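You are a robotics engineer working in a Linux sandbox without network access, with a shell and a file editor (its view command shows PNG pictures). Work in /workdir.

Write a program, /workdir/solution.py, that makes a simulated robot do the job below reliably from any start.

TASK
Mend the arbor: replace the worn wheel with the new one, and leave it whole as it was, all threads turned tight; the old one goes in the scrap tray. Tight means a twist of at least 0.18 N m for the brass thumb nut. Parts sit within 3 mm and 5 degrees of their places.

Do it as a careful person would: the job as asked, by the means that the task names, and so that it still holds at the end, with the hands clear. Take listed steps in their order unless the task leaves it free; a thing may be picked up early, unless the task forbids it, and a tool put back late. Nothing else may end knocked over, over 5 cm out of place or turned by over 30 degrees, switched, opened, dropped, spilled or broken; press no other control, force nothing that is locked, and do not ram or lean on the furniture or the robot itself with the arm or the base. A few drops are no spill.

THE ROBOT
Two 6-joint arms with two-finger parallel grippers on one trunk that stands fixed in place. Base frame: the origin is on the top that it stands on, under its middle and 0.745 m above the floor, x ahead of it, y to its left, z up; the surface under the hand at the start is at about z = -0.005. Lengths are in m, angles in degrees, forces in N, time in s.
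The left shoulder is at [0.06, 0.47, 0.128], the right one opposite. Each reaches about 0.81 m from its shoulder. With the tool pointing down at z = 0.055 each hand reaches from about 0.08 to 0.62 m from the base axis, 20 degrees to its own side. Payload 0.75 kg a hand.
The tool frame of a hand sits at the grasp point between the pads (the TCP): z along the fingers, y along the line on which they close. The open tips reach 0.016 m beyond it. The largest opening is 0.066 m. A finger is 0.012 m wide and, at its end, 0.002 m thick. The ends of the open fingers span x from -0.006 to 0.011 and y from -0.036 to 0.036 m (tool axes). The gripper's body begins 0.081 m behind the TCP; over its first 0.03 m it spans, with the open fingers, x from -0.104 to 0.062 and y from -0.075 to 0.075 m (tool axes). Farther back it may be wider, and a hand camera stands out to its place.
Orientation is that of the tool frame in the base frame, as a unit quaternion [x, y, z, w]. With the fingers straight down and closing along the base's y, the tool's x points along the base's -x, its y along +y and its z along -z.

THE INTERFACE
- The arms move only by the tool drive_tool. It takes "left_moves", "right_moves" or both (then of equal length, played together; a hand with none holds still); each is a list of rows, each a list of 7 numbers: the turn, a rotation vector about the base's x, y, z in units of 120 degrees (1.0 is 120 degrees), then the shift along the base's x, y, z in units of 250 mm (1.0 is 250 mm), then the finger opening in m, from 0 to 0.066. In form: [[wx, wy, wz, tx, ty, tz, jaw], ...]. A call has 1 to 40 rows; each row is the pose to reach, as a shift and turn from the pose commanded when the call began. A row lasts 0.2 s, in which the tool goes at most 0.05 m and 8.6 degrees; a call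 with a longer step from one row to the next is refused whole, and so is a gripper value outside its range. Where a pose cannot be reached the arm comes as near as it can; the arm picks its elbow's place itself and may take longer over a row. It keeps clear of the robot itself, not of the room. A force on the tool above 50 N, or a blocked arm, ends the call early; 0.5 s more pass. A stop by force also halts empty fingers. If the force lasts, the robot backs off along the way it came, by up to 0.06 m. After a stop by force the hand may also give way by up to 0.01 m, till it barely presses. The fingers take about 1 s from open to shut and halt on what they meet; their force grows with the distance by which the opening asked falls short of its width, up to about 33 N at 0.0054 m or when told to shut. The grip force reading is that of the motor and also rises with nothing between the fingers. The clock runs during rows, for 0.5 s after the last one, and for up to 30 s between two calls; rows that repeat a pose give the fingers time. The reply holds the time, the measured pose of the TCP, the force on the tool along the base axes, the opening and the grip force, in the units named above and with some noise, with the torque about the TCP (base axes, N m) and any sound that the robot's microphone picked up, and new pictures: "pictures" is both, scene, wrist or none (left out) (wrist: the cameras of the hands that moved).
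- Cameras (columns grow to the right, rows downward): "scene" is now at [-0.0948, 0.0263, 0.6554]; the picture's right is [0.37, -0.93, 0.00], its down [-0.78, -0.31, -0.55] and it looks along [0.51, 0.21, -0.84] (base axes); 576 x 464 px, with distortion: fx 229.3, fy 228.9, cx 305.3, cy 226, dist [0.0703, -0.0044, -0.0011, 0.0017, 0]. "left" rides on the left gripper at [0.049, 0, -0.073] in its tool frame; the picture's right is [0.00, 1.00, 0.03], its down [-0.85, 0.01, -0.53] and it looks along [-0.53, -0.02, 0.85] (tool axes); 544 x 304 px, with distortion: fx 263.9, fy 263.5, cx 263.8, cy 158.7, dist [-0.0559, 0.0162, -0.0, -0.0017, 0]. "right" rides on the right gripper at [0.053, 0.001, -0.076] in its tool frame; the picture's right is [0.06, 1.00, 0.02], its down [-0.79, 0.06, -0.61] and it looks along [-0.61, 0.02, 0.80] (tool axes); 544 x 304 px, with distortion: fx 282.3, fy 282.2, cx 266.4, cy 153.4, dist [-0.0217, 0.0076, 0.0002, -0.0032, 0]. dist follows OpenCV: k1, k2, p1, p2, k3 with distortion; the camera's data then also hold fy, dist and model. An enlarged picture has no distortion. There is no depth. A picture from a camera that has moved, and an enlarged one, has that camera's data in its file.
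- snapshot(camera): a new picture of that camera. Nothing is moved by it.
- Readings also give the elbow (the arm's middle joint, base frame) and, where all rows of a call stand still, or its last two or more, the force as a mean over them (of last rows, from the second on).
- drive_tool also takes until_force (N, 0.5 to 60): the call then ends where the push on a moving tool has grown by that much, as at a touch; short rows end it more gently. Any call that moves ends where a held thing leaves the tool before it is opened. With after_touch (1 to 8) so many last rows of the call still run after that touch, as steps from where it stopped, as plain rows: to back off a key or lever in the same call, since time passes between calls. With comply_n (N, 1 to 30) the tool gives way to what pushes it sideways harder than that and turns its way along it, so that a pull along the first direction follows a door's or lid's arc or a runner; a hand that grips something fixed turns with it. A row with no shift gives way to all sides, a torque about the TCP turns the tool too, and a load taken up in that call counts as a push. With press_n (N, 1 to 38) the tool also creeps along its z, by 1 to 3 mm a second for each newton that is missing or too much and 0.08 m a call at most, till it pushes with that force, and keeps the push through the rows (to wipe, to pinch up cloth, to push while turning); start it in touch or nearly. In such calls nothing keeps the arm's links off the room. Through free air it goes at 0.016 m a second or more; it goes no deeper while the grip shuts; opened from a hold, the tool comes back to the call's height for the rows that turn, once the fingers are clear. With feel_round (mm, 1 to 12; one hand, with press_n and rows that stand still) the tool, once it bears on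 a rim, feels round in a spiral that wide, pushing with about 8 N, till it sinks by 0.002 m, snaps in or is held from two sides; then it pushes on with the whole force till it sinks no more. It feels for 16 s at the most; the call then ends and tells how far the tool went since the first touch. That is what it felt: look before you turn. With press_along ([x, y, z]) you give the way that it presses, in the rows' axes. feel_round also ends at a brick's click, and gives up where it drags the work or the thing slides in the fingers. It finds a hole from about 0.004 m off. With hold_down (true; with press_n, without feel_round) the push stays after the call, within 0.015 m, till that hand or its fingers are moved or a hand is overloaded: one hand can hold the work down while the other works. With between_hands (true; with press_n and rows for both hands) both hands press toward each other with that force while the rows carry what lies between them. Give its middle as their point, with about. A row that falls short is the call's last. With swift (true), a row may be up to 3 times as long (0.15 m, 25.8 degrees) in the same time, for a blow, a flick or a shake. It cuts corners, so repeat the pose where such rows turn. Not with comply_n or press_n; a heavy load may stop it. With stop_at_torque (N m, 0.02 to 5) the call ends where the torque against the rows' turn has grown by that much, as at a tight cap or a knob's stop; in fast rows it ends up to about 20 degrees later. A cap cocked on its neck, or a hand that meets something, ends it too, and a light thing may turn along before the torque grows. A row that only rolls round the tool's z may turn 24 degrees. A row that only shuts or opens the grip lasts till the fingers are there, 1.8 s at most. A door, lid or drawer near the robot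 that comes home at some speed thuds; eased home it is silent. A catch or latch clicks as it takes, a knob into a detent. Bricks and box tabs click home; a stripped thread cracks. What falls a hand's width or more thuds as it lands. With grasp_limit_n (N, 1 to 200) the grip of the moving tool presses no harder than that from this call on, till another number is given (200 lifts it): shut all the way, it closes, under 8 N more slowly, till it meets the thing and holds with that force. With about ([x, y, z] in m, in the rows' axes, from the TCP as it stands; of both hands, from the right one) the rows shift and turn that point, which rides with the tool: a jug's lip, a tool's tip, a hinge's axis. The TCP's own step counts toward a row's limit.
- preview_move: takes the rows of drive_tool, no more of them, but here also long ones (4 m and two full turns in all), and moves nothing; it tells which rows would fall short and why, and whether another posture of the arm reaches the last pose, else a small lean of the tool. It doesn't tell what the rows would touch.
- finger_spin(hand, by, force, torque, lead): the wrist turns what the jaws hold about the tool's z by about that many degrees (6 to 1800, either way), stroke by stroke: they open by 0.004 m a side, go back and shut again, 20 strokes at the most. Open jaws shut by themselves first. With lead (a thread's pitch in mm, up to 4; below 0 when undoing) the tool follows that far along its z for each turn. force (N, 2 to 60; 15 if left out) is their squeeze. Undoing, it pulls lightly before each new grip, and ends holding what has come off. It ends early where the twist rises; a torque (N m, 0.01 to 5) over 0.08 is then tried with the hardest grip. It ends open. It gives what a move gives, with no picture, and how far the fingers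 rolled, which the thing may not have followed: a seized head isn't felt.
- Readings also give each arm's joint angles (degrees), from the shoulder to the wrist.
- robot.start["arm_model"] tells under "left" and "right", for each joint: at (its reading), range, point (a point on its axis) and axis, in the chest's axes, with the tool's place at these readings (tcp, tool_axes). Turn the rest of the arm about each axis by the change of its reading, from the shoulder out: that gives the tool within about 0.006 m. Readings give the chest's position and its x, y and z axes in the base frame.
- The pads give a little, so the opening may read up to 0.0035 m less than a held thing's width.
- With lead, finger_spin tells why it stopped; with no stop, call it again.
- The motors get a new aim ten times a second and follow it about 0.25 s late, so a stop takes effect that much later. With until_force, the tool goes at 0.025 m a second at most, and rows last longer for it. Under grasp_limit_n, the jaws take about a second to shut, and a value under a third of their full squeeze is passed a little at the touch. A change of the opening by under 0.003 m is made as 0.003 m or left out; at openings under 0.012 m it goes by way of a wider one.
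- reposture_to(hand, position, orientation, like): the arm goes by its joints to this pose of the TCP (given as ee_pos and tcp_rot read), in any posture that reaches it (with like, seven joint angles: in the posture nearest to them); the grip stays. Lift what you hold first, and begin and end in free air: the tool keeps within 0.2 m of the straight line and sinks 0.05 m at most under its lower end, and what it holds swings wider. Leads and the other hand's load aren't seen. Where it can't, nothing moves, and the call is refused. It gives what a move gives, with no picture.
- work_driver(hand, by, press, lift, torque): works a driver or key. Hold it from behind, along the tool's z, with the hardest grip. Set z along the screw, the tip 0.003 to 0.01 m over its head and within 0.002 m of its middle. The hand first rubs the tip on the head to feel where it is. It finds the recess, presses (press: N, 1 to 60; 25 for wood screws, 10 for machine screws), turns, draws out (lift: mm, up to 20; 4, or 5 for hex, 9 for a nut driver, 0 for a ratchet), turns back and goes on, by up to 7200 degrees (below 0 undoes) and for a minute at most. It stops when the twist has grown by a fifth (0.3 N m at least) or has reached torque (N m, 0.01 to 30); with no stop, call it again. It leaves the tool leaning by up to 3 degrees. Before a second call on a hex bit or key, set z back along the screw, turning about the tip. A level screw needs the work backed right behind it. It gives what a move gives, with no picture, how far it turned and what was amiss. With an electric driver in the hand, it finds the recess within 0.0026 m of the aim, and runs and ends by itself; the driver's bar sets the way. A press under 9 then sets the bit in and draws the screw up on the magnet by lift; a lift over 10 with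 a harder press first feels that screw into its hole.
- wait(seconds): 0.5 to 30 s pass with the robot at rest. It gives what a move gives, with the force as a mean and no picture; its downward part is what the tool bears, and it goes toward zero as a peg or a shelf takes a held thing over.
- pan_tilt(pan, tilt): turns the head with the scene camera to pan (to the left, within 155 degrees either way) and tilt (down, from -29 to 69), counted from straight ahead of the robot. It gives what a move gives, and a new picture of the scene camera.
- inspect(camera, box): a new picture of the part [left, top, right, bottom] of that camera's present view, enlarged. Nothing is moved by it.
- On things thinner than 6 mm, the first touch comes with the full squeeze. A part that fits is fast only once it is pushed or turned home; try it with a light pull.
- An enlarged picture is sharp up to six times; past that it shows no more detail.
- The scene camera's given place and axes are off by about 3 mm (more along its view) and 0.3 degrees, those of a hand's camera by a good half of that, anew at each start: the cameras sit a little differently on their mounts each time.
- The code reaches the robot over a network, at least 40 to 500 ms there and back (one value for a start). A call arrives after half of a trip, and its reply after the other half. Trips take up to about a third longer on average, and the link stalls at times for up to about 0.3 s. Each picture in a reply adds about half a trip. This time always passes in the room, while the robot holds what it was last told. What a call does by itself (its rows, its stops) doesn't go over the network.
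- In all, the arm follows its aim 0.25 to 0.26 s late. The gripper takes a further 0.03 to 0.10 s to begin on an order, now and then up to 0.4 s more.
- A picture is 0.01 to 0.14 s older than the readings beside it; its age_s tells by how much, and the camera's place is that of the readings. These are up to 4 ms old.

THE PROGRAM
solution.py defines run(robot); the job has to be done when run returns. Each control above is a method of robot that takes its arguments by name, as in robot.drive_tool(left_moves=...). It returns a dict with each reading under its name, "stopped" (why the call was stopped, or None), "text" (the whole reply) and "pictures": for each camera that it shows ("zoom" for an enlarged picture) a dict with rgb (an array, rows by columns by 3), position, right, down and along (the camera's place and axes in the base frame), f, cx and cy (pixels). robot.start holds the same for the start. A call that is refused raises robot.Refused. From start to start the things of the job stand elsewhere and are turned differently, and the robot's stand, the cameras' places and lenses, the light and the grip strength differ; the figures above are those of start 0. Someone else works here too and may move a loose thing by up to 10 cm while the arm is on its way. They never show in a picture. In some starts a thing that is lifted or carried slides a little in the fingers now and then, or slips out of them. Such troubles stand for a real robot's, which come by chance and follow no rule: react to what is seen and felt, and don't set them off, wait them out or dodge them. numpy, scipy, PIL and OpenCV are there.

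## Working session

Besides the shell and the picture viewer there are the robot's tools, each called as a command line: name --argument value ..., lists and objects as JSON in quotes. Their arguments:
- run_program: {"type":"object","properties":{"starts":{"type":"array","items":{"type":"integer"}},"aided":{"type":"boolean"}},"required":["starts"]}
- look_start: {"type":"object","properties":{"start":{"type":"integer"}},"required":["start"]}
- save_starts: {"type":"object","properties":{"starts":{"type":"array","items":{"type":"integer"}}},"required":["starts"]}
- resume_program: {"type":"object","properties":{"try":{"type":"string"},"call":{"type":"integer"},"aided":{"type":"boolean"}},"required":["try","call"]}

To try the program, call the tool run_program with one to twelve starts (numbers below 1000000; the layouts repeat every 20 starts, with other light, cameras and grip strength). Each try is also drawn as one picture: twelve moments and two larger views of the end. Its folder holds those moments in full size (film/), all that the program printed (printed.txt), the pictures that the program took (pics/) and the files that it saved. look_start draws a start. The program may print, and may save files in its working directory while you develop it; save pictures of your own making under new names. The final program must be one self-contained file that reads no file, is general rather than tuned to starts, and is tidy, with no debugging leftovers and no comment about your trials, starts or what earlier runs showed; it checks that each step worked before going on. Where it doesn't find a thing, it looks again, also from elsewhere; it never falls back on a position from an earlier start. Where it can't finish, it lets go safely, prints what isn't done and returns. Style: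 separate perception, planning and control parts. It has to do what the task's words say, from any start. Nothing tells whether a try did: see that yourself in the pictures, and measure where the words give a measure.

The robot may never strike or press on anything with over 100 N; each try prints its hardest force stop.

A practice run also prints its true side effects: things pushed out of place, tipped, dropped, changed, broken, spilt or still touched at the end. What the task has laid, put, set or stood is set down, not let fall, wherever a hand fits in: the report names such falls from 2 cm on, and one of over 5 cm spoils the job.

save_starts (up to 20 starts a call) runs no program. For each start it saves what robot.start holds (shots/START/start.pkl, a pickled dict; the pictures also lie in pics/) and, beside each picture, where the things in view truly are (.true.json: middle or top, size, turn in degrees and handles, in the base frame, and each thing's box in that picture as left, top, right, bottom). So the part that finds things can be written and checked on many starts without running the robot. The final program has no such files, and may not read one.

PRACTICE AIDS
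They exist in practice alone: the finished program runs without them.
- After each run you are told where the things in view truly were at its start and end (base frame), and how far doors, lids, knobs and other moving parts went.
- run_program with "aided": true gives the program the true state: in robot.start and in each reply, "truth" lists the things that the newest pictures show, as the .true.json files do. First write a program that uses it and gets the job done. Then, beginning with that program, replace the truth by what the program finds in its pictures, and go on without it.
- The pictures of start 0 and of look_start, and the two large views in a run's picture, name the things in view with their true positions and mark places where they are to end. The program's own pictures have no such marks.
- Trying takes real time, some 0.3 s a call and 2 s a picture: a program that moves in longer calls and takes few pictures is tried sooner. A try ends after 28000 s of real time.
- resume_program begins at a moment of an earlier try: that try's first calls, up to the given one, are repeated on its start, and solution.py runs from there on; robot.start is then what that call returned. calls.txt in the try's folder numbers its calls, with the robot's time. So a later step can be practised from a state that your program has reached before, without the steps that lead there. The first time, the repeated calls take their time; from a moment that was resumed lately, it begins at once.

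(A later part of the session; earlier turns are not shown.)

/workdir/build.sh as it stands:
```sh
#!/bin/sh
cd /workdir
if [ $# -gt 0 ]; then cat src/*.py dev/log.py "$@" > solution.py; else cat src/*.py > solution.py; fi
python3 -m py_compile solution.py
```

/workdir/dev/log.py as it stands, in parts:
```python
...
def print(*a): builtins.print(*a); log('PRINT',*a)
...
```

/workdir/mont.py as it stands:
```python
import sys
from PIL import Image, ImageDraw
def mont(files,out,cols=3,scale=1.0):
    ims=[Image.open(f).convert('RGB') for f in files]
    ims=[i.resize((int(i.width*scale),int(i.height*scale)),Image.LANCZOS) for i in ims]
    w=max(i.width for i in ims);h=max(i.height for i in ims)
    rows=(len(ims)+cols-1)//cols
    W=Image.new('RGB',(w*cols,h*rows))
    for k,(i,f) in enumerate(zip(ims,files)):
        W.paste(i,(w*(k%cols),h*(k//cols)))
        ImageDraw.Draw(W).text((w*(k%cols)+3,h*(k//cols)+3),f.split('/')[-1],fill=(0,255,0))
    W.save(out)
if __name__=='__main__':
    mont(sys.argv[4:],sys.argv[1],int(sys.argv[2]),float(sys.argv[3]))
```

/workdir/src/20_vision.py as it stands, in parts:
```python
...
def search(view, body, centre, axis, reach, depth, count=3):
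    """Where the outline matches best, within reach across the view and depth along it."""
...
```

run_program --starts '[2004,2010,2011,2012,2013,2014,2015,2016,2017,2018,2019]'

```text
start 2004: the program ran to its end; ended at 602 s after 492 calls; force stops 0; side effects: none; picture: runs/033_start2004/film.png
truly, at the start (base frame, m): new wheel middle [0.225, 0.074, 0.002], turned 18.0 degrees; felt wheel middle [0.29, 0.155, 0.079], turned -87.0 degrees; clamping flange middle [0.29, 0.155, 0.093], turned -87.0 degrees; brass thumb nut middle [0.29, 0.155, 0.109], turned 27.0 degrees; worn wheel middle [0.29, 0.155, 0.061], turned -87.0 degrees; scrap tray top [0.236, 0.302, -0.003], turned 86.0 degrees; arbor leaflet middle [0.513, 0.376, 0.136], turned -81.0 degrees; gear shifter middle [0.377, -0.385, -0.001], turned -51.0 degrees; blue bar end middle [0.244, -0.336, 0.004], turned -96.0 degrees; scrap tray middle [0.236, 0.302, 0.006], turned -94.0 degrees; brass bell middle [0.47, -0.348, 0.011], turned -109.0 degrees; lock ring middle [0.329, -0.249, -0.003], turned -95.0 degrees; brake lever middle [0.451, -0.257, 0.043], turned -86.0 degrees; vee block middle [0.194, 0.671, 0.009], turned -87.0 degrees; spacer pillar middle [0.133, 0.634, 0.019], turned -46.0 degrees; lock ring middle [0.375, -0.217, -0.003], turned -41.0 degrees
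truly, at the end (base frame, m): new wheel middle [0.289, 0.155, 0.061], turned 50.0 degrees; felt wheel middle [0.289, 0.155, 0.079], turned 9.0 degrees; clamping flange middle [0.29, 0.155, 0.093], turned -83.0 degrees; brass thumb nut middle [0.29, 0.155, 0.107], turned 30.0 degrees; worn wheel middle [0.24, 0.301, 0.006], turned -84.0 degrees; scrap tray top [0.236, 0.302, -0.003], turned 86.0 degrees; scrap tray middle [0.236, 0.302, 0.006], turned -94.0 degrees; arbor shaft middle [0.29, 0.155, 0.058], turned -88.0 degrees; gear shifter middle [0.377, -0.385, -0.001], turned -51.0 degrees; arbor leaflet middle [0.513, 0.376, 0.136], turned -81.0 degrees; blue bar end middle [0.244, -0.336, 0.004], turned -96.0 degrees; brass bell middle [0.47, -0.348, 0.011], turned -109.0 degrees; lock ring middle [0.329, -0.249, -0.003], turned -95.0 degrees; brake lever middle [0.451, -0.257, 0.043], turned -86.0 degrees; lock ring middle [0.375, -0.217, -0.003], turned -41.0 degrees; spacer pillar middle [0.133, 0.634, 0.019], turned -46.0 degrees
find the things
calibrate the arm
take off the thumb nut
take off the flange
take off the felt wheel
put the worn wheel in the scrap tray
fit the new wheel
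fit the felt wheel
fit the flange
fit the thumb nut
tighten the thumb nut
  with a twist of 0.42 N m
take the hand clear
The arbor is mended.

start 2010: the program ran to its end; ended at 712 s after 533 calls; force stops 0; side effects: none; picture: runs/033_start2010/film.png
truly, at the start (base frame, m): new wheel middle [0.092, 0.244, 0.0], turned -28.0 degrees; felt wheel middle [0.166, 0.092, 0.072], turned -89.0 degrees; clamping flange middle [0.166, 0.092, 0.085], turned -89.0 degrees; brass thumb nut middle [0.166, 0.092, 0.099], turned -128.0 degrees; worn wheel middle [0.166, 0.092, 0.055], turned -89.0 degrees; scrap tray top [0.295, 0.189, -0.005], turned 88.0 degrees; arbor leaflet middle [0.463, 0.267, 0.12], turned -91.0 degrees; brake lever middle [0.278, -0.353, 0.04], turned -97.0 degrees; gear shifter middle [0.189, -0.462, -0.002], turned -100.0 degrees; handlebar leaflet middle [0.492, -0.323, 0.12], turned -89.0 degrees; lock ring middle [0.204, -0.363, -0.004], turned -89.0 degrees; scrap tray middle [0.295, 0.189, 0.004], turned -92.0 degrees; vee block middle [0.143, 0.621, 0.008], turned -90.0 degrees; blue bar end middle [0.124, -0.332, 0.002], turned -63.0 degrees; lock ring middle [0.169, -0.3, -0.004], turned -55.0 degrees; spacer pillar middle [0.052, 0.644, 0.016], turned -32.0 degrees
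truly, at the end (base frame, m): new wheel middle [0.166, 0.091, 0.055], turned 19.0 degrees; felt wheel middle [0.166, 0.091, 0.072], turned -104.0 degrees; clamping flange middle [0.166, 0.091, 0.085], turned -95.0 degrees; brass thumb nut middle [0.166, 0.092, 0.098], turned -121.0 degrees; worn wheel middle [0.3, 0.187, 0.004], turned -154.0 degrees; scrap tray top [0.295, 0.189, -0.005], turned 88.0 degrees; brass bell middle [0.281, -0.478, 0.01], turned -51.0 degrees; brake lever middle [0.278, -0.353, 0.04], turned -97.0 degrees; arbor leaflet middle [0.463, 0.267, 0.12], turned -91.0 degrees; gear shifter middle [0.189, -0.462, -0.002], turned -100.0 degrees; handlebar leaflet middle [0.492, -0.323, 0.12], turned -89.0 degrees; lock ring middle [0.204, -0.363, -0.004], turned -89.0 degrees; scrap tray middle [0.295, 0.189, 0.004], turned -92.0 degrees; arbor shaft middle [0.166, 0.092, 0.052], turned -91.0 degrees; blue bar end middle [0.124, -0.332, 0.002], turned -63.0 degrees; lock ring middle [0.169, -0.3, -0.004], turned -55.0 degrees
find the things
calibrate the arm
take off the thumb nut
take off the flange
take off the felt wheel
put the worn wheel in the scrap tray
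fit the new wheel
fit the felt wheel
fit the flange
fit the thumb nut
tighten the thumb nut
  with a twist of 0.38 N m
take the hand clear
The arbor is mended.

start 2011: the program ran to its end; ended at 712 s after 357 calls; force stops 0; side effects: none; picture: runs/033_start2011/film.png
truly, at the start (base frame, m): new wheel middle [0.303, 0.118, 0.002], turned -63.0 degrees; felt wheel middle [0.287, 0.015, 0.079], turned -99.0 degrees; clamping flange middle [0.287, 0.015, 0.092], turned -99.0 degrees; brass thumb nut middle [0.287, 0.015, 0.106], turned 60.0 degrees; worn wheel middle [0.287, 0.015, 0.06], turned -99.0 degrees; scrap tray top [0.414, 0.256, -0.004], turned -31.0 degrees; arbor shaft middle [0.287, 0.015, 0.057], turned -99.0 degrees; rubber grip middle [0.406, -0.179, 0.037], turned -60.0 degrees; end plug middle [0.253, -0.147, 0.003], turned 38.0 degrees; scrap tray middle [0.414, 0.256, 0.005], turned 149.0 degrees; arbor leaflet middle [0.603, 0.165, 0.116], turned -106.0 degrees; lock ring middle [0.31, -0.382, -0.003], turned -60.0 degrees; vee block middle [0.328, 0.541, 0.011], turned -103.0 degrees; brake lever middle [0.373, -0.417, 0.042], turned -110.0 degrees
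truly, at the end (base frame, m): new wheel middle [0.303, 0.118, 0.002], turned -63.0 degrees; felt wheel middle [0.287, 0.015, 0.079], turned -95.0 degrees; clamping flange middle [0.287, 0.015, 0.092], turned -94.0 degrees; brass thumb nut middle [0.313, -0.128, 0.001], turned -13.0 degrees; worn wheel middle [0.287, 0.015, 0.06], turned -95.0 degrees; scrap tray top [0.414, 0.256, -0.004], turned -31.0 degrees; lock ring middle [0.31, -0.382, -0.003], turned -60.0 degrees; brake lever middle [0.373, -0.417, 0.042], turned -110.0 degrees; blue bar end middle [0.185, -0.413, 0.004], turned -77.0 degrees; lock ring middle [0.256, -0.464, -0.003], turned -127.0 degrees; brass bell middle [0.347, -0.511, 0.011], turned -90.0 degrees; rubber grip middle [0.406, -0.179, 0.037], turned -60.0 degrees; vee block middle [0.328, 0.541, 0.011], turned -103.0 degrees; scrap tray middle [0.414, 0.256, 0.005], turned 149.0 degrees; end plug middle [0.253, -0.147, 0.003], turned 38.0 degrees; handlebar leaflet middle [0.536, -0.45, 0.116], turned -99.0 degrees
find the things
calibrate the arm
take off the thumb nut
  the thumb nut is not where it should be; trying again
  the thumb nut is not to be found; trying again
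  the thumb nut is not to be found; trying again
  the thumb nut is not to be found; trying again
  the thumb nut is not to be found; trying again
Stopped: the thumb nut is not to be found. Not done: take off the thumb nut; take off the flange; take off the felt wheel; put the worn wheel in the scrap tray; fit the new wheel; fit the felt wheel; fit the flange; fit the thumb nut; tighten the thumb nut; take the hand clear.

start 2012: the program ran to its end; ended at 699 s after 554 calls; force stops 0; side effects: none; picture: runs/033_start2012/film.png
truly, at the start (base frame, m): new wheel middle [0.205, 0.268, 0.007], turned 169.0 degrees; felt wheel middle [0.304, 0.125, 0.077], turned -99.0 degrees; clamping flange middle [0.304, 0.125, 0.09], turned -99.0 degrees; brass thumb nut middle [0.304, 0.125, 0.105], turned -112.0 degrees; worn wheel middle [0.304, 0.125, 0.06], turned -99.0 degrees; scrap tray top [0.419, 0.323, 0.003], turned 80.0 degrees; brass bell middle [0.384, -0.47, 0.018], turned -144.0 degrees; arbor shaft middle [0.304, 0.125, 0.058], turned -99.0 degrees; gear shifter middle [0.25, -0.425, 0.006], turned -99.0 degrees; scrap tray middle [0.419, 0.323, 0.012], turned -100.0 degrees; blue bar end middle [0.169, -0.36, 0.01], turned -67.0 degrees; lock ring middle [0.228, -0.33, 0.004], turned -98.0 degrees; brake lever middle [0.404, -0.286, 0.05], turned -106.0 degrees; handlebar leaflet middle [0.555, -0.339, 0.138], turned -99.0 degrees; lock ring middle [0.293, -0.264, 0.004], turned -85.0 degrees; arbor leaflet middle [0.619, 0.173, 0.138], turned -96.0 degrees
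truly, at the end (base frame, m): new wheel middle [0.303, 0.125, 0.06], turned 140.0 degrees; felt wheel middle [0.304, 0.125, 0.077], turned -102.0 degrees; clamping flange middle [0.304, 0.125, 0.089], turned -109.0 degrees; brass thumb nut middle [0.304, 0.124, 0.102], turned -105.0 degrees; worn wheel middle [0.424, 0.321, 0.011], turned -115.0 degrees; scrap tray top [0.419, 0.323, 0.003], turned 80.0 degrees; brass bell middle [0.384, -0.47, 0.018], turned -144.0 degrees; gear shifter middle [0.25, -0.425, 0.006], turned -99.0 degrees; blue bar end middle [0.169, -0.36, 0.01], turned -67.0 degrees; lock ring middle [0.228, -0.33, 0.004], turned -98.0 degrees; scrap tray middle [0.419, 0.323, 0.012], turned -100.0 degrees; arbor shaft middle [0.304, 0.124, 0.058], turned -100.0 degrees; brake lever middle [0.404, -0.286, 0.05], turned -106.0 degrees; handlebar leaflet middle [0.555, -0.339, 0.138], turned -99.0 degrees; lock ring middle [0.293, -0.264, 0.004], turned -85.0 degrees; vee block middle [0.279, 0.631, 0.016], turned -67.0 degrees
find the things
calibrate the arm
take off the thumb nut
take off the flange
take off the felt wheel
put the worn wheel in the scrap tray
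fit the new wheel
fit the felt wheel
fit the flange
fit the thumb nut
tighten the thumb nut
  with a twist of 0.38 N m
take the hand clear
The arbor is mended.

start 2013: the program ran to its end; ended at 745 s after 551 calls; force stops 0; side effects: none; picture: runs/033_start2013/film.png
truly, at the start (base frame, m): new wheel middle [0.11, 0.144, 0.003], turned -152.0 degrees; felt wheel middle [0.24, 0.105, 0.074], turned -80.0 degrees; clamping flange middle [0.24, 0.105, 0.087], turned -80.0 degrees; brass thumb nut middle [0.24, 0.105, 0.102], turned -22.0 degrees; worn wheel middle [0.24, 0.105, 0.057], turned -80.0 degrees; scrap tray top [0.229, 0.279, -0.001], turned -5.0 degrees; arbor leaflet middle [0.496, 0.313, 0.137], turned -85.0 degrees; gear shifter middle [0.31, -0.469, 0.001], turned -129.0 degrees; blue bar end middle [0.285, -0.352, 0.006], turned -98.0 degrees; lock ring middle [0.339, -0.375, 0.0], turned -84.0 degrees; brass bell middle [0.477, -0.418, 0.013], turned -36.0 degrees; scrap tray middle [0.229, 0.279, 0.008], turned 175.0 degrees; brake lever middle [0.406, -0.273, 0.044], turned -120.0 degrees; vee block middle [0.131, 0.641, 0.012], turned -60.0 degrees; lock ring middle [0.356, -0.222, 0.0], turned -124.0 degrees
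truly, at the end (base frame, m): new wheel middle [0.24, 0.105, 0.057], turned -141.0 degrees; felt wheel middle [0.24, 0.105, 0.074], turned -140.0 degrees; clamping flange middle [0.24, 0.105, 0.087], turned -83.0 degrees; brass thumb nut middle [0.24, 0.105, 0.099], turned 86.0 degrees; worn wheel middle [0.227, 0.278, 0.007], turned -46.0 degrees; scrap tray top [0.229, 0.279, -0.001], turned -5.0 degrees; gear shifter middle [0.31, -0.469, 0.001], turned -129.0 degrees; scrap tray middle [0.229, 0.279, 0.008], turned 175.0 degrees; arbor leaflet middle [0.496, 0.313, 0.137], turned -85.0 degrees; blue bar end middle [0.285, -0.352, 0.006], turned -98.0 degrees; lock ring middle [0.339, -0.375, 0.0], turned -84.0 degrees; brass bell middle [0.477, -0.418, 0.013], turned -36.0 degrees; arbor shaft middle [0.24, 0.105, 0.054], turned -81.0 degrees; brake lever middle [0.406, -0.273, 0.044], turned -120.0 degrees; lock ring middle [0.356, -0.222, 0.0], turned -124.0 degrees; vee block middle [0.131, 0.641, 0.012], turned -60.0 degrees
find the things
calibrate the arm
take off the thumb nut
take off the flange
take off the felt wheel
put the worn wheel in the scrap tray
fit the new wheel
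fit the felt wheel
  the felt wheel has moved; trying again
fit the flange
fit the thumb nut
tighten the thumb nut
  with a twist of 0.40 N m
take the hand clear
The arbor is mended.

start 2014: the program ran to its end; ended at 720 s after 548 calls; force stops 0; side effects: none; picture: runs/033_start2014/film.png
truly, at the start (base frame, m): new wheel middle [0.031, 0.228, 0.0], turned 135.0 degrees; felt wheel middle [0.184, 0.124, 0.072], turned -83.0 degrees; clamping flange middle [0.184, 0.124, 0.085], turned -83.0 degrees; brass thumb nut middle [0.184, 0.124, 0.097], turned -83.0 degrees; worn wheel middle [0.184, 0.124, 0.055], turned -83.0 degrees; scrap tray top [0.188, 0.271, -0.004], turned 41.0 degrees; arbor leaflet middle [0.434, 0.24, 0.12], turned -88.0 degrees; gear shifter middle [0.251, -0.426, -0.002], turned -96.0 degrees; brass bell middle [0.333, -0.355, 0.01], turned -71.0 degrees; scrap tray middle [0.188, 0.271, 0.004], turned -139.0 degrees; lock ring middle [0.252, -0.315, -0.004], turned -62.0 degrees; blue bar end middle [0.127, -0.334, 0.003], turned -39.0 degrees; brake lever middle [0.343, -0.231, 0.041], turned -76.0 degrees; lock ring middle [0.236, -0.24, -0.004], turned -78.0 degrees; handlebar leaflet middle [0.548, -0.257, 0.12], turned -83.0 degrees
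truly, at the end (base frame, m): new wheel middle [0.184, 0.124, 0.055], turned 173.0 degrees; felt wheel middle [0.184, 0.125, 0.072], turned -87.0 degrees; clamping flange middle [0.184, 0.124, 0.085], turned -87.0 degrees; brass thumb nut middle [0.184, 0.124, 0.097], turned -86.0 degrees; worn wheel middle [0.185, 0.271, 0.004], turned -113.0 degrees; scrap tray top [0.188, 0.271, -0.004], turned 41.0 degrees; arbor leaflet middle [0.434, 0.24, 0.12], turned -88.0 degrees; gear shifter middle [0.251, -0.426, -0.002], turned -96.0 degrees; scrap tray middle [0.188, 0.271, 0.004], turned -139.0 degrees; brass bell middle [0.333, -0.355, 0.01], turned -71.0 degrees; arbor shaft middle [0.184, 0.124, 0.052], turned -85.0 degrees; lock ring middle [0.252, -0.315, -0.004], turned -62.0 degrees; blue bar end middle [0.127, -0.334, 0.003], turned -39.0 degrees; brake lever middle [0.343, -0.231, 0.041], turned -76.0 degrees; lock ring middle [0.236, -0.24, -0.004], turned -78.0 degrees; handlebar leaflet middle [0.548, -0.257, 0.12], turned -83.0 degrees
find the things
calibrate the arm
take off the thumb nut
take off the flange
take off the felt wheel
put the worn wheel in the scrap tray
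fit the new wheel
fit the felt wheel
fit the flange
fit the thumb nut
tighten the thumb nut
  with a twist of 0.41 N m
take the hand clear
The arbor is mended.

start 2015: the program ran to its end; ended at 704 s after 489 calls; force stops 0; side effects: none; picture: runs/033_start2015/film.png
truly, at the start (base frame, m): new wheel middle [0.164, 0.136, 0.001], turned 116.0 degrees; felt wheel middle [0.288, 0.123, 0.076], turned -86.0 degrees; clamping flange middle [0.288, 0.123, 0.089], turned -86.0 degrees; brass thumb nut middle [0.288, 0.123, 0.102], turned -86.0 degrees; worn wheel middle [0.288, 0.123, 0.058], turned -86.0 degrees; scrap tray top [0.28, 0.314, -0.004], turned 96.0 degrees; gear shifter middle [0.353, -0.482, -0.001], turned -46.0 degrees; brass bell middle [0.386, -0.394, 0.011], turned -70.0 degrees; scrap tray middle [0.28, 0.314, 0.005], turned -84.0 degrees; blue bar end middle [0.228, -0.381, 0.004], turned -71.0 degrees; lock ring middle [0.299, -0.335, -0.003], turned -140.0 degrees; arbor leaflet middle [0.583, 0.278, 0.131], turned -83.0 degrees; brake lever middle [0.451, -0.306, 0.043], turned -143.0 degrees; vee block middle [0.158, 0.624, 0.011], turned -129.0 degrees; lock ring middle [0.309, -0.225, -0.003], turned -44.0 degrees; spacer pillar middle [0.07, 0.646, 0.019], turned -82.0 degrees
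truly, at the end (base frame, m): new wheel middle [0.289, 0.122, 0.058], turned 125.0 degrees; felt wheel middle [0.288, 0.123, 0.076], turned -92.0 degrees; clamping flange middle [0.288, 0.123, 0.089], turned -85.0 degrees; brass thumb nut middle [0.288, 0.123, 0.102], turned 133.0 degrees; worn wheel middle [0.281, 0.315, 0.005], turned -69.0 degrees; scrap tray top [0.28, 0.314, -0.004], turned 96.0 degrees; scrap tray middle [0.28, 0.314, 0.005], turned -84.0 degrees; gear shifter middle [0.353, -0.482, -0.001], turned -46.0 degrees; brass bell middle [0.386, -0.394, 0.011], turned -70.0 degrees; blue bar end middle [0.228, -0.381, 0.004], turned -71.0 degrees; lock ring middle [0.299, -0.335, -0.003], turned -140.0 degrees; arbor shaft middle [0.288, 0.123, 0.055], turned -88.0 degrees; brake lever middle [0.451, -0.306, 0.043], turned -143.0 degrees; arbor leaflet middle [0.583, 0.278, 0.131], turned -83.0 degrees; lock ring middle [0.309, -0.225, -0.003], turned -44.0 degrees; vee block middle [0.158, 0.624, 0.011], turned -129.0 degrees
find the things
calibrate the arm
take off the thumb nut
take off the flange
take off the felt wheel
put the worn wheel in the scrap tray
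fit the new wheel
fit the felt wheel
fit the flange
fit the thumb nut
tighten the thumb nut
  with a twist of 0.40 N m
take the hand clear
The arbor is mended.

start 2016: the program ran to its end; ended at 638 s after 507 calls; force stops 0; side effects: none; picture: runs/033_start2016/film.png
truly, at the start (base frame, m): new wheel middle [0.184, 0.153, 0.009], turned 93.0 degrees; felt wheel middle [0.279, 0.147, 0.087], turned -83.0 degrees; clamping flange middle [0.279, 0.147, 0.101], turned -83.0 degrees; brass thumb nut middle [0.279, 0.147, 0.117], turned 45.0 degrees; worn wheel middle [0.279, 0.147, 0.068], turned -83.0 degrees; scrap tray top [0.323, 0.315, 0.003], turned 95.0 degrees; scrap tray middle [0.323, 0.315, 0.013], turned -85.0 degrees; gear shifter middle [0.398, -0.448, 0.006], turned -40.0 degrees; blue bar end middle [0.238, -0.351, 0.01], turned -71.0 degrees; arbor shaft middle [0.279, 0.147, 0.065], turned -83.0 degrees; brass bell middle [0.476, -0.419, 0.018], turned -93.0 degrees; lock ring middle [0.341, -0.307, 0.004], turned -96.0 degrees; arbor leaflet middle [0.569, 0.307, 0.134], turned -77.0 degrees; lock ring middle [0.408, -0.233, 0.004], turned -114.0 degrees; vee block middle [0.148, 0.655, 0.018], turned -83.0 degrees; brake lever middle [0.468, -0.183, 0.049], turned -121.0 degrees
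truly, at the end (base frame, m): new wheel middle [0.28, 0.147, 0.068], turned 73.0 degrees; felt wheel middle [0.28, 0.147, 0.087], turned -18.0 degrees; clamping flange middle [0.28, 0.147, 0.101], turned -87.0 degrees; brass thumb nut middle [0.28, 0.147, 0.115], turned 129.0 degrees; worn wheel middle [0.325, 0.315, 0.013], turned -66.0 degrees; scrap tray top [0.325, 0.315, 0.003], turned 95.0 degrees; scrap tray middle [0.325, 0.315, 0.013], turned -85.0 degrees; gear shifter middle [0.398, -0.448, 0.006], turned -40.0 degrees; blue bar end middle [0.238, -0.351, 0.01], turned -71.0 degrees; arbor shaft middle [0.28, 0.147, 0.065], turned -85.0 degrees; brass bell middle [0.476, -0.419, 0.018], turned -93.0 degrees; lock ring middle [0.341, -0.307, 0.004], turned -96.0 degrees; arbor leaflet middle [0.569, 0.307, 0.134], turned -77.0 degrees; lock ring middle [0.408, -0.233, 0.004], turned -114.0 degrees; vee block middle [0.148, 0.655, 0.018], turned -83.0 degrees; brake lever middle [0.468, -0.183, 0.049], turned -121.0 degrees
find the things
calibrate the arm
take off the thumb nut
take off the flange
take off the felt wheel
put the worn wheel in the scrap tray
fit the new wheel
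fit the felt wheel
fit the flange
fit the thumb nut
tighten the thumb nut
  with a twist of 0.43 N m
take the hand clear
The arbor is mended.

start 2017: the program ran to its end; ended at 718 s after 544 calls; force stops 0; side effects: none; picture: runs/033_start2017/film.png
truly, at the start (base frame, m): new wheel middle [0.168, 0.16, 0.008], turned -45.0 degrees; felt wheel middle [0.272, 0.102, 0.078], turned -88.0 degrees; clamping flange middle [0.272, 0.102, 0.091], turned -88.0 degrees; brass thumb nut middle [0.272, 0.102, 0.105], turned -31.0 degrees; worn wheel middle [0.272, 0.102, 0.061], turned -88.0 degrees; scrap tray top [0.314, 0.283, 0.003], turned 116.0 degrees; gear shifter middle [0.311, -0.435, 0.006], turned -96.0 degrees; brass bell middle [0.383, -0.404, 0.018], turned -137.0 degrees; lock ring middle [0.303, -0.349, 0.004], turned -68.0 degrees; scrap tray middle [0.314, 0.283, 0.012], turned -64.0 degrees; blue bar end middle [0.225, -0.333, 0.011], turned -110.0 degrees; brake lever middle [0.427, -0.326, 0.051], turned -73.0 degrees; arbor leaflet middle [0.56, 0.297, 0.128], turned -92.0 degrees; lock ring middle [0.345, -0.244, 0.004], turned -101.0 degrees; vee block middle [0.184, 0.619, 0.018], turned -88.0 degrees; handlebar leaflet middle [0.606, -0.307, 0.128], turned -88.0 degrees
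truly, at the end (base frame, m): new wheel middle [0.272, 0.102, 0.061], turned -38.0 degrees; felt wheel middle [0.272, 0.101, 0.078], turned -97.0 degrees; clamping flange middle [0.272, 0.101, 0.091], turned -89.0 degrees; brass thumb nut middle [0.272, 0.102, 0.103], turned 130.0 degrees; worn wheel middle [0.313, 0.281, 0.011], turned -57.0 degrees; scrap tray top [0.315, 0.282, 0.003], turned 116.0 degrees; gear shifter middle [0.311, -0.435, 0.006], turned -96.0 degrees; brass bell middle [0.383, -0.404, 0.018], turned -137.0 degrees; scrap tray middle [0.315, 0.282, 0.012], turned -64.0 degrees; lock ring middle [0.303, -0.349, 0.004], turned -68.0 degrees; blue bar end middle [0.225, -0.333, 0.011], turned -110.0 degrees; brake lever middle [0.427, -0.326, 0.051], turned -73.0 degrees; arbor shaft middle [0.272, 0.102, 0.058], turned -90.0 degrees; arbor leaflet middle [0.56, 0.297, 0.128], turned -92.0 degrees; lock ring middle [0.345, -0.244, 0.004], turned -101.0 degrees; vee block middle [0.184, 0.619, 0.018], turned -88.0 degrees
find the things
calibrate the arm
take off the thumb nut
  stopped in row 1 (left hand): the held thing left the tool; the commanded pose is now the measured one; trying again
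take off the flange
take off the felt wheel
put the worn wheel in the scrap tray
fit the new wheel
fit the felt wheel
fit the flange
fit the thumb nut
tighten the thumb nut
  with a twist of 0.38 N m
take the hand clear
The arbor is mended.

start 2018: the program ran to its end; ended at 754 s after 531 calls; force stops 0; side effects: none; picture: runs/033_start2018/film.png
truly, at the start (base frame, m): new wheel middle [0.305, 0.209, -0.001], turned 73.0 degrees; felt wheel middle [0.269, 0.073, 0.073], turned -90.0 degrees; clamping flange middle [0.269, 0.073, 0.087], turned -90.0 degrees; brass thumb nut middle [0.269, 0.073, 0.102], turned 159.0 degrees; worn wheel middle [0.269, 0.073, 0.056], turned -90.0 degrees; scrap tray top [0.132, 0.177, -0.006], turned -1.0 degrees; arbor shaft middle [0.269, 0.073, 0.053], turned -90.0 degrees; end plug middle [0.279, -0.146, 0.001], turned 128.0 degrees; rubber grip middle [0.434, -0.116, 0.035], turned -75.0 degrees; scrap tray middle [0.132, 0.177, 0.003], turned 179.0 degrees; lock ring middle [0.281, -0.299, -0.005], turned -143.0 degrees; arbor leaflet middle [0.6, 0.145, 0.128], turned -91.0 degrees; blue bar end middle [0.178, -0.348, 0.001], turned -45.0 degrees; brake lever middle [0.417, -0.359, 0.04], turned -86.0 degrees
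truly, at the end (base frame, m): new wheel middle [0.27, 0.073, 0.056], turned 57.0 degrees; felt wheel middle [0.27, 0.073, 0.073], turned -87.0 degrees; clamping flange middle [0.27, 0.073, 0.087], turned -92.0 degrees; brass thumb nut middle [0.269, 0.073, 0.1], turned 69.0 degrees; worn wheel middle [0.136, 0.17, 0.003], turned -80.0 degrees; scrap tray top [0.133, 0.175, -0.006], turned -1.0 degrees; blue bar end middle [0.178, -0.348, 0.001], turned -45.0 degrees; lock ring middle [0.281, -0.299, -0.005], turned -143.0 degrees; lock ring middle [0.3, -0.438, -0.005], turned -104.0 degrees; brake lever middle [0.417, -0.359, 0.04], turned -86.0 degrees; end plug middle [0.279, -0.146, 0.001], turned 128.0 degrees; gear shifter middle [0.29, -0.547, -0.003], turned -91.0 degrees; brass bell middle [0.417, -0.526, 0.009], turned -121.0 degrees; scrap tray middle [0.133, 0.175, 0.003], turned 179.0 degrees; arbor shaft middle [0.269, 0.073, 0.053], turned -92.0 degrees; vee block middle [0.203, 0.593, 0.009], turned -90.0 degrees
find the things
calibrate the arm
take off the thumb nut
take off the flange
take off the felt wheel
put the worn wheel in the scrap tray
fit the new wheel
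fit the felt wheel
fit the flange
fit the thumb nut
tighten the thumb nut
  with a twist of 0.39 N m
take the hand clear
The arbor is mended.

start 2019: the program ran to its end; ended at 1051 s after 689 calls; force stops 0; side effects: none; picture: runs/033_start2019/film.png
truly, at the start (base frame, m): new wheel middle [0.316, 0.203, 0.001], turned 8.0 degrees; felt wheel middle [0.307, 0.105, 0.076], turned -102.0 degrees; clamping flange middle [0.307, 0.105, 0.089], turned -102.0 degrees; brass thumb nut middle [0.307, 0.105, 0.103], turned 108.0 degrees; worn wheel middle [0.307, 0.105, 0.058], turned -102.0 degrees; scrap tray top [0.459, 0.129, -0.004], turned 89.0 degrees; arbor shaft middle [0.307, 0.105, 0.055], turned -102.0 degrees; brass bell middle [0.367, -0.448, 0.013], turned -147.0 degrees; lock ring middle [0.253, -0.384, -0.002], turned -62.0 degrees; gear shifter middle [0.192, -0.438, 0.0], turned -103.0 degrees; brake lever middle [0.38, -0.312, 0.048], turned -65.0 degrees; handlebar leaflet middle [0.531, -0.372, 0.12], turned -102.0 degrees; scrap tray middle [0.459, 0.129, 0.005], turned -91.0 degrees; lock ring middle [0.25, -0.258, -0.002], turned -108.0 degrees; end plug middle [0.26, -0.03, 0.005], turned 22.0 degrees; blue bar end middle [0.131, -0.297, 0.005], turned -98.0 degrees
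truly, at the end (base frame, m): new wheel middle [0.307, 0.105, 0.058], turned -1.0 degrees; felt wheel middle [0.307, 0.105, 0.076], turned -75.0 degrees; clamping flange middle [0.307, 0.105, 0.089], turned -111.0 degrees; brass thumb nut middle [0.307, 0.105, 0.102], turned 69.0 degrees; worn wheel middle [0.458, 0.128, 0.005], turned 175.0 degrees; scrap tray top [0.46, 0.128, -0.004], turned 89.0 degrees; brass bell middle [0.367, -0.448, 0.013], turned -147.0 degrees; lock ring middle [0.253, -0.384, -0.002], turned -62.0 degrees; gear shifter middle [0.192, -0.438, 0.0], turned -103.0 degrees; brake lever middle [0.38, -0.312, 0.048], turned -65.0 degrees; handlebar leaflet middle [0.531, -0.372, 0.12], turned -102.0 degrees; arbor shaft middle [0.307, 0.105, 0.055], turned -104.0 degrees; lock ring middle [0.25, -0.258, -0.002], turned -108.0 degrees; blue bar end middle [0.131, -0.297, 0.005], turned -98.0 degrees; spacer pillar middle [0.313, 0.644, 0.016], turned -62.0 degrees; vee block middle [0.377, 0.62, 0.009], turned -78.0 degrees
find the things
calibrate the arm
take off the thumb nut
take off the flange
take off the felt wheel
put the worn wheel in the scrap tray
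fit the new wheel
fit the felt wheel
fit the flange
  the flange does not go down the shaft; trying again
  the flange does not go down the shaft; trying again
fit the thumb nut
tighten the thumb nut
  with a twist of 0.47 N m
take the hand clear
The arbor is mended.
```

```bash
cd /workdir && rm -rf backup/src_033 && cp -r src backup/src_033 && cp solution.py backup/solution_033.py; ls runs/033_start2011/pics/*.png | sed 's/.*\///; s/.png//' | head -36 | tr '\n' ' '; python3 mont.py /tmp/o.png 4 0.5 $(ls runs/033_start2011/pics/*zoom.png | sed -n 9,20p)
```

```text
000_left 000_right 000_scene 006_scene 007_zoom 008_scene 009_zoom 010_scene 011_scene 013_zoom 014_zoom 017_zoom 020_zoom 022_zoom 025_zoom 030_zoom 032_zoom 044_zoom 061_zoom 081_zoom 097_zoom 111_zoom 123_zoom 138_zoom 151_zoom 165_zoom 179_zoom 189_zoom 194_zoom 198_scene 199_scene 200_zoom 202_zoom 205_zoom 209_zoom 212_zoom 
```

View /tmp/o.png

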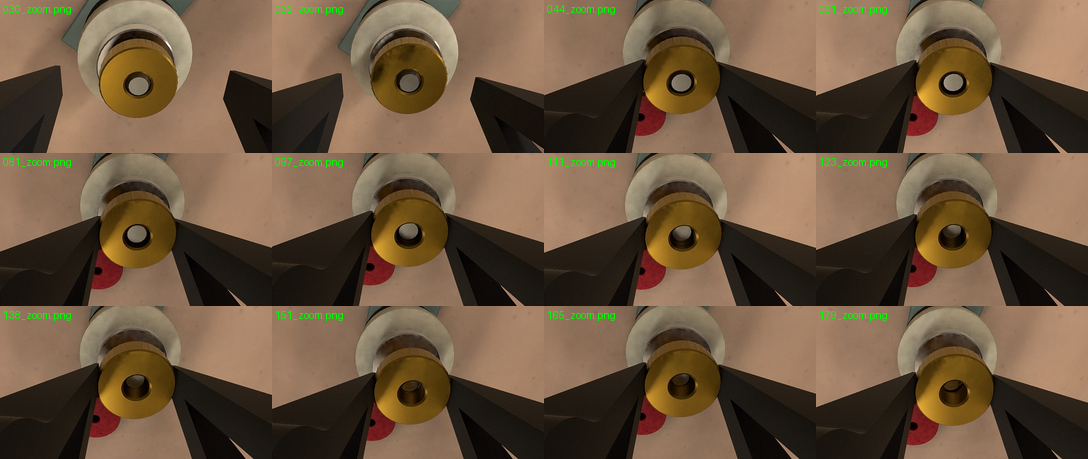

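```bash
cd /workdir && P=runs/033_start2011/pics; python3 mont.py /tmp/o.png 3 0.62 $P/179_zoom.png $P/189_zoom.png $P/194_zoom.png $P/200_zoom.png $P/202_zoom.png $P/198_scene.png; sed -n 150,180p runs/033_start2011/calls.txt | tr '\n' ';'
```

```text
150 249.8 s drive_tool;151 252.3 s drive_tool;152 254.8 s drive_tool;153 256.5 s drive_tool;154 257.6 s drive_tool;155 260.5 s drive_tool;156 263.4 s drive_tool;157 263.8 s inspect;158 265.9 s drive_tool;159 267.2 s drive_tool;160 273.6 s drive_tool;161 274.0 s inspect;162 275.4 s drive_tool;163 278.4 s drive_tool;164 280.5 s drive_tool;165 280.9 s snapshot;166 281.6 s snapshot;167 282.3 s inspect;168 286.1 s drive_tool;169 286.5 s inspect;170 292.4 s drive_tool;171 293.6 s drive_tool;172 294.0 s inspect;173 301.9 s drive_tool;174 303.0 s drive_tool;175 303.3 s inspect;176 310.2 s drive_tool;177 311.3 s drive_tool;178 311.7 s inspect;179 317.5 s drive_tool;180 318.6 s drive_tool;
```

View /tmp/o.png

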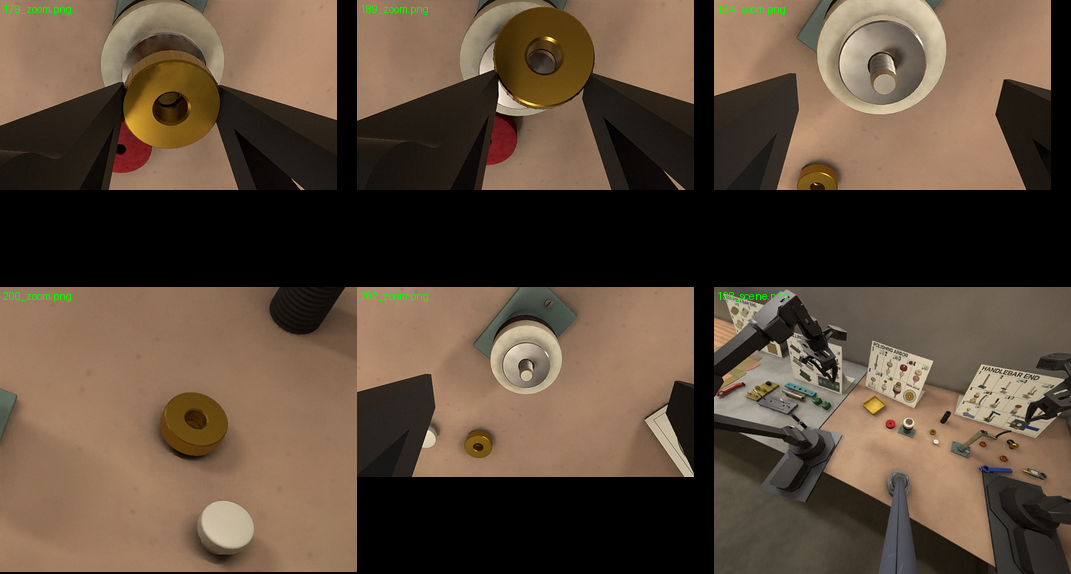

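```bash
cd /workdir && cat > solution.py <<'E'
def run(robot):
    s = robot.start
    print({k: s[k] for k in s if k.startswith("left_")})
    t = robot.snapshot(camera="left").get("truth") or []
    print([(x["name"], x.get("centre"), x.get("tilt")) for x in t if "nut" in x["name"] or "shaft" in x["name"] or "flange" in x["name"]])
E
sed -n 138,150p runs/033_start2011/calls.txt | tr '\n' ';'
```

```text
138 229.3 s drive_tool;139 232.0 s drive_tool;140 234.5 s drive_tool;141 235.8 s drive_tool;142 236.9 s drive_tool;143 238.0 s drive_tool;144 239.5 s drive_tool;145 240.6 s drive_tool;146 243.4 s drive_tool;147 246.3 s drive_tool;148 246.6 s inspect;149 248.8 s drive_tool;150 249.8 s drive_tool;
```

resume_program --try "033_start2011" --call 154 --aided true

```text
start 2011: the program ran to its end; ended at 258 s after 1 calls; force stops 0; side effects: arbor nut is still touched; picture: runs/034_start2011/film.png
truly, at the start (base frame, m): new wheel middle [0.303, 0.118, 0.002], turned -63.0 degrees; felt wheel middle [0.287, 0.015, 0.079], turned -99.0 degrees; clamping flange middle [0.287, 0.015, 0.092], turned -99.0 degrees; brass thumb nut middle [0.287, 0.015, 0.106], turned 60.0 degrees; worn wheel middle [0.287, 0.015, 0.06], turned -99.0 degrees; scrap tray top [0.414, 0.256, -0.004], turned -31.0 degrees; arbor shaft middle [0.287, 0.015, 0.057], turned -99.0 degrees; rubber grip middle [0.406, -0.179, 0.037], turned -60.0 degrees; end plug middle [0.253, -0.147, 0.003], turned 38.0 degrees; scrap tray middle [0.414, 0.256, 0.005], turned 149.0 degrees; arbor leaflet middle [0.603, 0.165, 0.116], turned -106.0 degrees; lock ring middle [0.31, -0.382, -0.003], turned -60.0 degrees; vee block middle [0.328, 0.541, 0.011], turned -103.0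 degrees; brake lever middle [0.373, -0.417, 0.042], turned -110.0 degrees
truly, at the end (base frame, m): new wheel middle [0.303, 0.118, 0.002], turned -63.0 degrees; felt wheel middle [0.286, 0.015, 0.079], turned -98.0 degrees; clamping flange middle [0.287, 0.015, 0.092], turned -99.0 degrees; brass thumb nut middle [0.287, 0.015, 0.115], turned 7.0 degrees; worn wheel middle [0.286, 0.015, 0.06], turned -98.0 degrees; scrap tray top [0.414, 0.256, -0.004], turned -31.0 degrees; arbor shaft middle [0.286, 0.015, 0.057], turned -99.0 degrees; end plug middle [0.253, -0.147, 0.003], turned 38.0 degrees; rubber grip middle [0.406, -0.179, 0.037], turned -60.0 degrees; scrap tray middle [0.414, 0.256, 0.005], turned 149.0 degrees; lock ring middle [0.31, -0.382, -0.003], turned -60.0 degrees; brake lever middle [0.373, -0.417, 0.042], turned -110.0 degrees; blue bar end middle [0.185, -0.413, 0.004], turned -77.0 degrees; lock ring middle [0.256, -0.464, -0.003], turned -127.0 degrees; arbor leaflet middle [0.603, 0.165, 0.116], turned -106.0 degrees; brass bell middle [0.347, -0.511, 0.011], turned -90.0 degrees
{'left_ee_pos': [0.2853, 0.0151, 0.1346], 'left_tcp_rot': [0.928, -0.372, 0.01, -0.004], 'left_contact_force': [3.6, -7.5, 2.2], 'left_torque': [0.15, -0.06, 0.01], 'left_width': 0.0313, 'left_grasp_force': 32.2, 'left_joint angles': [64.1, 31.3, 0.0, 62.4, -1.1, 85.8, -159.6], 'left_elbow': [0.1501, 0.284, 0.3542]}
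[('clamping flange', [0.287, 0.015, 0.092], 0), ('brass thumb nut', [0.287, 0.015, 0.115], 0), ('arbor shaft', [0.286, 0.015, 0.057], 0)]
```

resume_program --try "033_start2011" --call 156 --aided true

```text
start 2011: the program ran to its end; ended at 264 s after 1 calls; force stops 0; side effects: arbor nut is still touched; picture: runs/035_start2011/film.png
truly, at the start (base frame, m): new wheel middle [0.303, 0.118, 0.002], turned -63.0 degrees; felt wheel middle [0.287, 0.015, 0.079], turned -99.0 degrees; clamping flange middle [0.287, 0.015, 0.092], turned -99.0 degrees; brass thumb nut middle [0.287, 0.015, 0.106], turned 60.0 degrees; worn wheel middle [0.287, 0.015, 0.06], turned -99.0 degrees; scrap tray top [0.414, 0.256, -0.004], turned -31.0 degrees; arbor shaft middle [0.287, 0.015, 0.057], turned -99.0 degrees; rubber grip middle [0.406, -0.179, 0.037], turned -60.0 degrees; end plug middle [0.253, -0.147, 0.003], turned 38.0 degrees; scrap tray middle [0.414, 0.256, 0.005], turned 149.0 degrees; arbor leaflet middle [0.603, 0.165, 0.116], turned -106.0 degrees; lock ring middle [0.31, -0.382, -0.003], turned -60.0 degrees; vee block middle [0.328, 0.541, 0.011], turned -103.0 degrees; brake lever middle [0.373, -0.417, 0.042], turned -110.0 degrees
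truly, at the end (base frame, m): new wheel middle [0.303, 0.118, 0.002], turned -63.0 degrees; felt wheel middle [0.287, 0.015, 0.079], turned -95.0 degrees; clamping flange middle [0.287, 0.016, 0.092], turned -96.0 degrees; brass thumb nut middle [0.282, 0.002, 0.119], turned -126.0 degrees; worn wheel middle [0.287, 0.015, 0.06], turned -95.0 degrees; scrap tray top [0.414, 0.256, -0.004], turned -31.0 degrees; end plug middle [0.253, -0.147, 0.003], turned 38.0 degrees; rubber grip middle [0.406, -0.179, 0.037], turned -60.0 degrees; scrap tray middle [0.414, 0.256, 0.005], turned 149.0 degrees; lock ring middle [0.31, -0.382, -0.003], turned -60.0 degrees; brake lever middle [0.373, -0.417, 0.042], turned -110.0 degrees; blue bar end middle [0.185, -0.413, 0.004], turned -77.0 degrees; lock ring middle [0.256, -0.464, -0.003], turned -127.0 degrees; brass bell middle [0.347, -0.511, 0.011], turned -90.0 degrees; arbor leaflet middle [0.603, 0.165, 0.116], turned -106.0 degrees; handlebar leaflet middle [0.536, -0.45, 0.116], turned -99.0 degrees
{'left_ee_pos': [0.2815, 0.0103, 0.1394], 'left_tcp_rot': [0.735, -0.678, 0.011, -0.001], 'left_contact_force': [2.2, -8.9, 4.5], 'left_torque': [0.01, 0.01, -0.09], 'left_width': 0.0297, 'left_grasp_force': 32.2, 'left_joint angles': [64.5, 31.3, 0.0, 61.4, -0.5, 86.0, 159.1], 'left_elbow': [0.1491, 0.283, 0.3532]}
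[('clamping flange', [0.287, 0.016, 0.092], 1), ('brass thumb nut', [0.282, 0.002, 0.119], 34)]
```

```bash
cd /workdir && ./build.sh && cmp solution.py backup/solution_033.py && echo restored
```

```text
restored
```

```bash
cd /workdir && cat > dev/strokes.py <<'E'
import sys,re,glob,numpy as np
np.set_printoptions(precision=1,suppress=True,linewidth=200)
def vec(s): return np.array(s.replace(',',' ').split(),float)
rows=[]; cnt=[]
for r in sys.argv[1:]:
    phase=None; n=0; last=None; hist=[]
    for l in open(r+'/log.txt'):
        if 'PRINT take off the thumb' in l: phase=0
        elif 'PRINT tighten' in l: phase=1
        elif re.search(r'PRINT (take|fit|put)',l): phase=None
        m=re.search(r'\]   d (\d+) .*t [\d.]+ \[(.*?)\] F \[(.*?)\].* w ([\d.]+) ([\d.]+) J6 ([-\d.]+)',l)
        if m: last=(int(m[1]),vec(m[2]),vec(m[3]),float(m[5])); hist.append(last)
        m=re.search(r'SEE thumb nut rel/s \[(.*?)\] local \[(.*?)\].*sup ([\d.]+)(?: \(\[.*?\], (\d+))?',l)
        if m and phase is not None and last[3]>8 and last[0]>=9 and abs(vec(m[1])[2]-25)<10:
            p=last[1]; n+=phase==0
            rows.append([phase,np.hypot(p[0]-60,p[1]-470),vec(m[1])[2],*vec(m[2]),max(np.hypot(*h[2][:2]) for h in hist[-2:]),float(m[4] or 0),float(m[3])*100])
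    cnt.append(n)
A=np.array(rows); print('undo strokes',np.bincount(cnt))
for name,s in ('undo threaded',(A[:,0]==0)&(A[:,2]<29.5)),('undo free',(A[:,0]==0)&(A[:,2]>=29.5)),('down',A[:,0]==1):
    for far in 0,1:
        B=A[s&((A[:,1]>440)==far)]
        if len(B): print(name,'far' if far else 'near',len(B),*[(k,np.percentile(B[:,c],[0,5,50,95,100])) for k,c in (('h',2),('x',3),('F',6),('tilt',7))])
E
python3 dev/strokes.py runs/02[2348]_* | sed 's/array//g'
```

```text
undo strokes [0 0 0 3 9 3 8 6 6 2 0 0 1]
undo threaded near 71 ('h', ([22. , 23.1, 27.6, 29.4, 29.4])) ('x', ([1.2, 1.6, 2.5, 4. , 4.5])) ('F', ([ 0.6,  1.9,  4.9,  9.8, 11.6])) ('tilt', ([0., 0., 0., 1., 1.]))
undo threaded far 6 ('h', ([23.4, 23.8, 26.5, 29. , 29.1])) ('x', ([2.1, 2.1, 2.7, 3.3, 3.5])) ('F', ([2.7, 2.8, 5.3, 6.9, 7. ])) ('tilt', ([0., 0., 0., 0., 0.]))
undo free near 120 ('h', ([29.5, 29.6, 32.1, 34.6, 34.9])) ('x', ([ 0.9,  1.4,  2.5,  3.8, 13.2])) ('F', ([ 0.9,  1.8,  4.3,  8.6, 18. ])) ('tilt', ([0., 0., 0., 1., 1.]))
undo free far 31 ('h', ([29.8, 30. , 32.9, 34.7, 34.9])) ('x', ([0.6, 1.2, 2.6, 3.6, 3.8])) ('F', ([1.6, 1.8, 5.7, 8.5, 9.5])) ('tilt', ([0., 0., 0., 1., 1.]))
down near 210 ('h', ([20.8, 21.5, 27.9, 33.8, 34.9])) ('x', ([-0.5,  1.2,  2.5,  3.8,  5.3])) ('F', ([ 0.6,  1.6,  4.4,  8.5, 16. ])) ('tilt', ([0., 0., 1., 1., 1.]))
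down far 52 ('h', ([21.9, 24.4, 29.6, 33.9, 34.6])) ('x', ([0.1, 1.7, 2.8, 3.9, 4.6])) ('F', ([ 1.1,  1.9,  5.2,  8.7, 12.6])) ('tilt', ([0., 0., 1., 1., 1.]))
```

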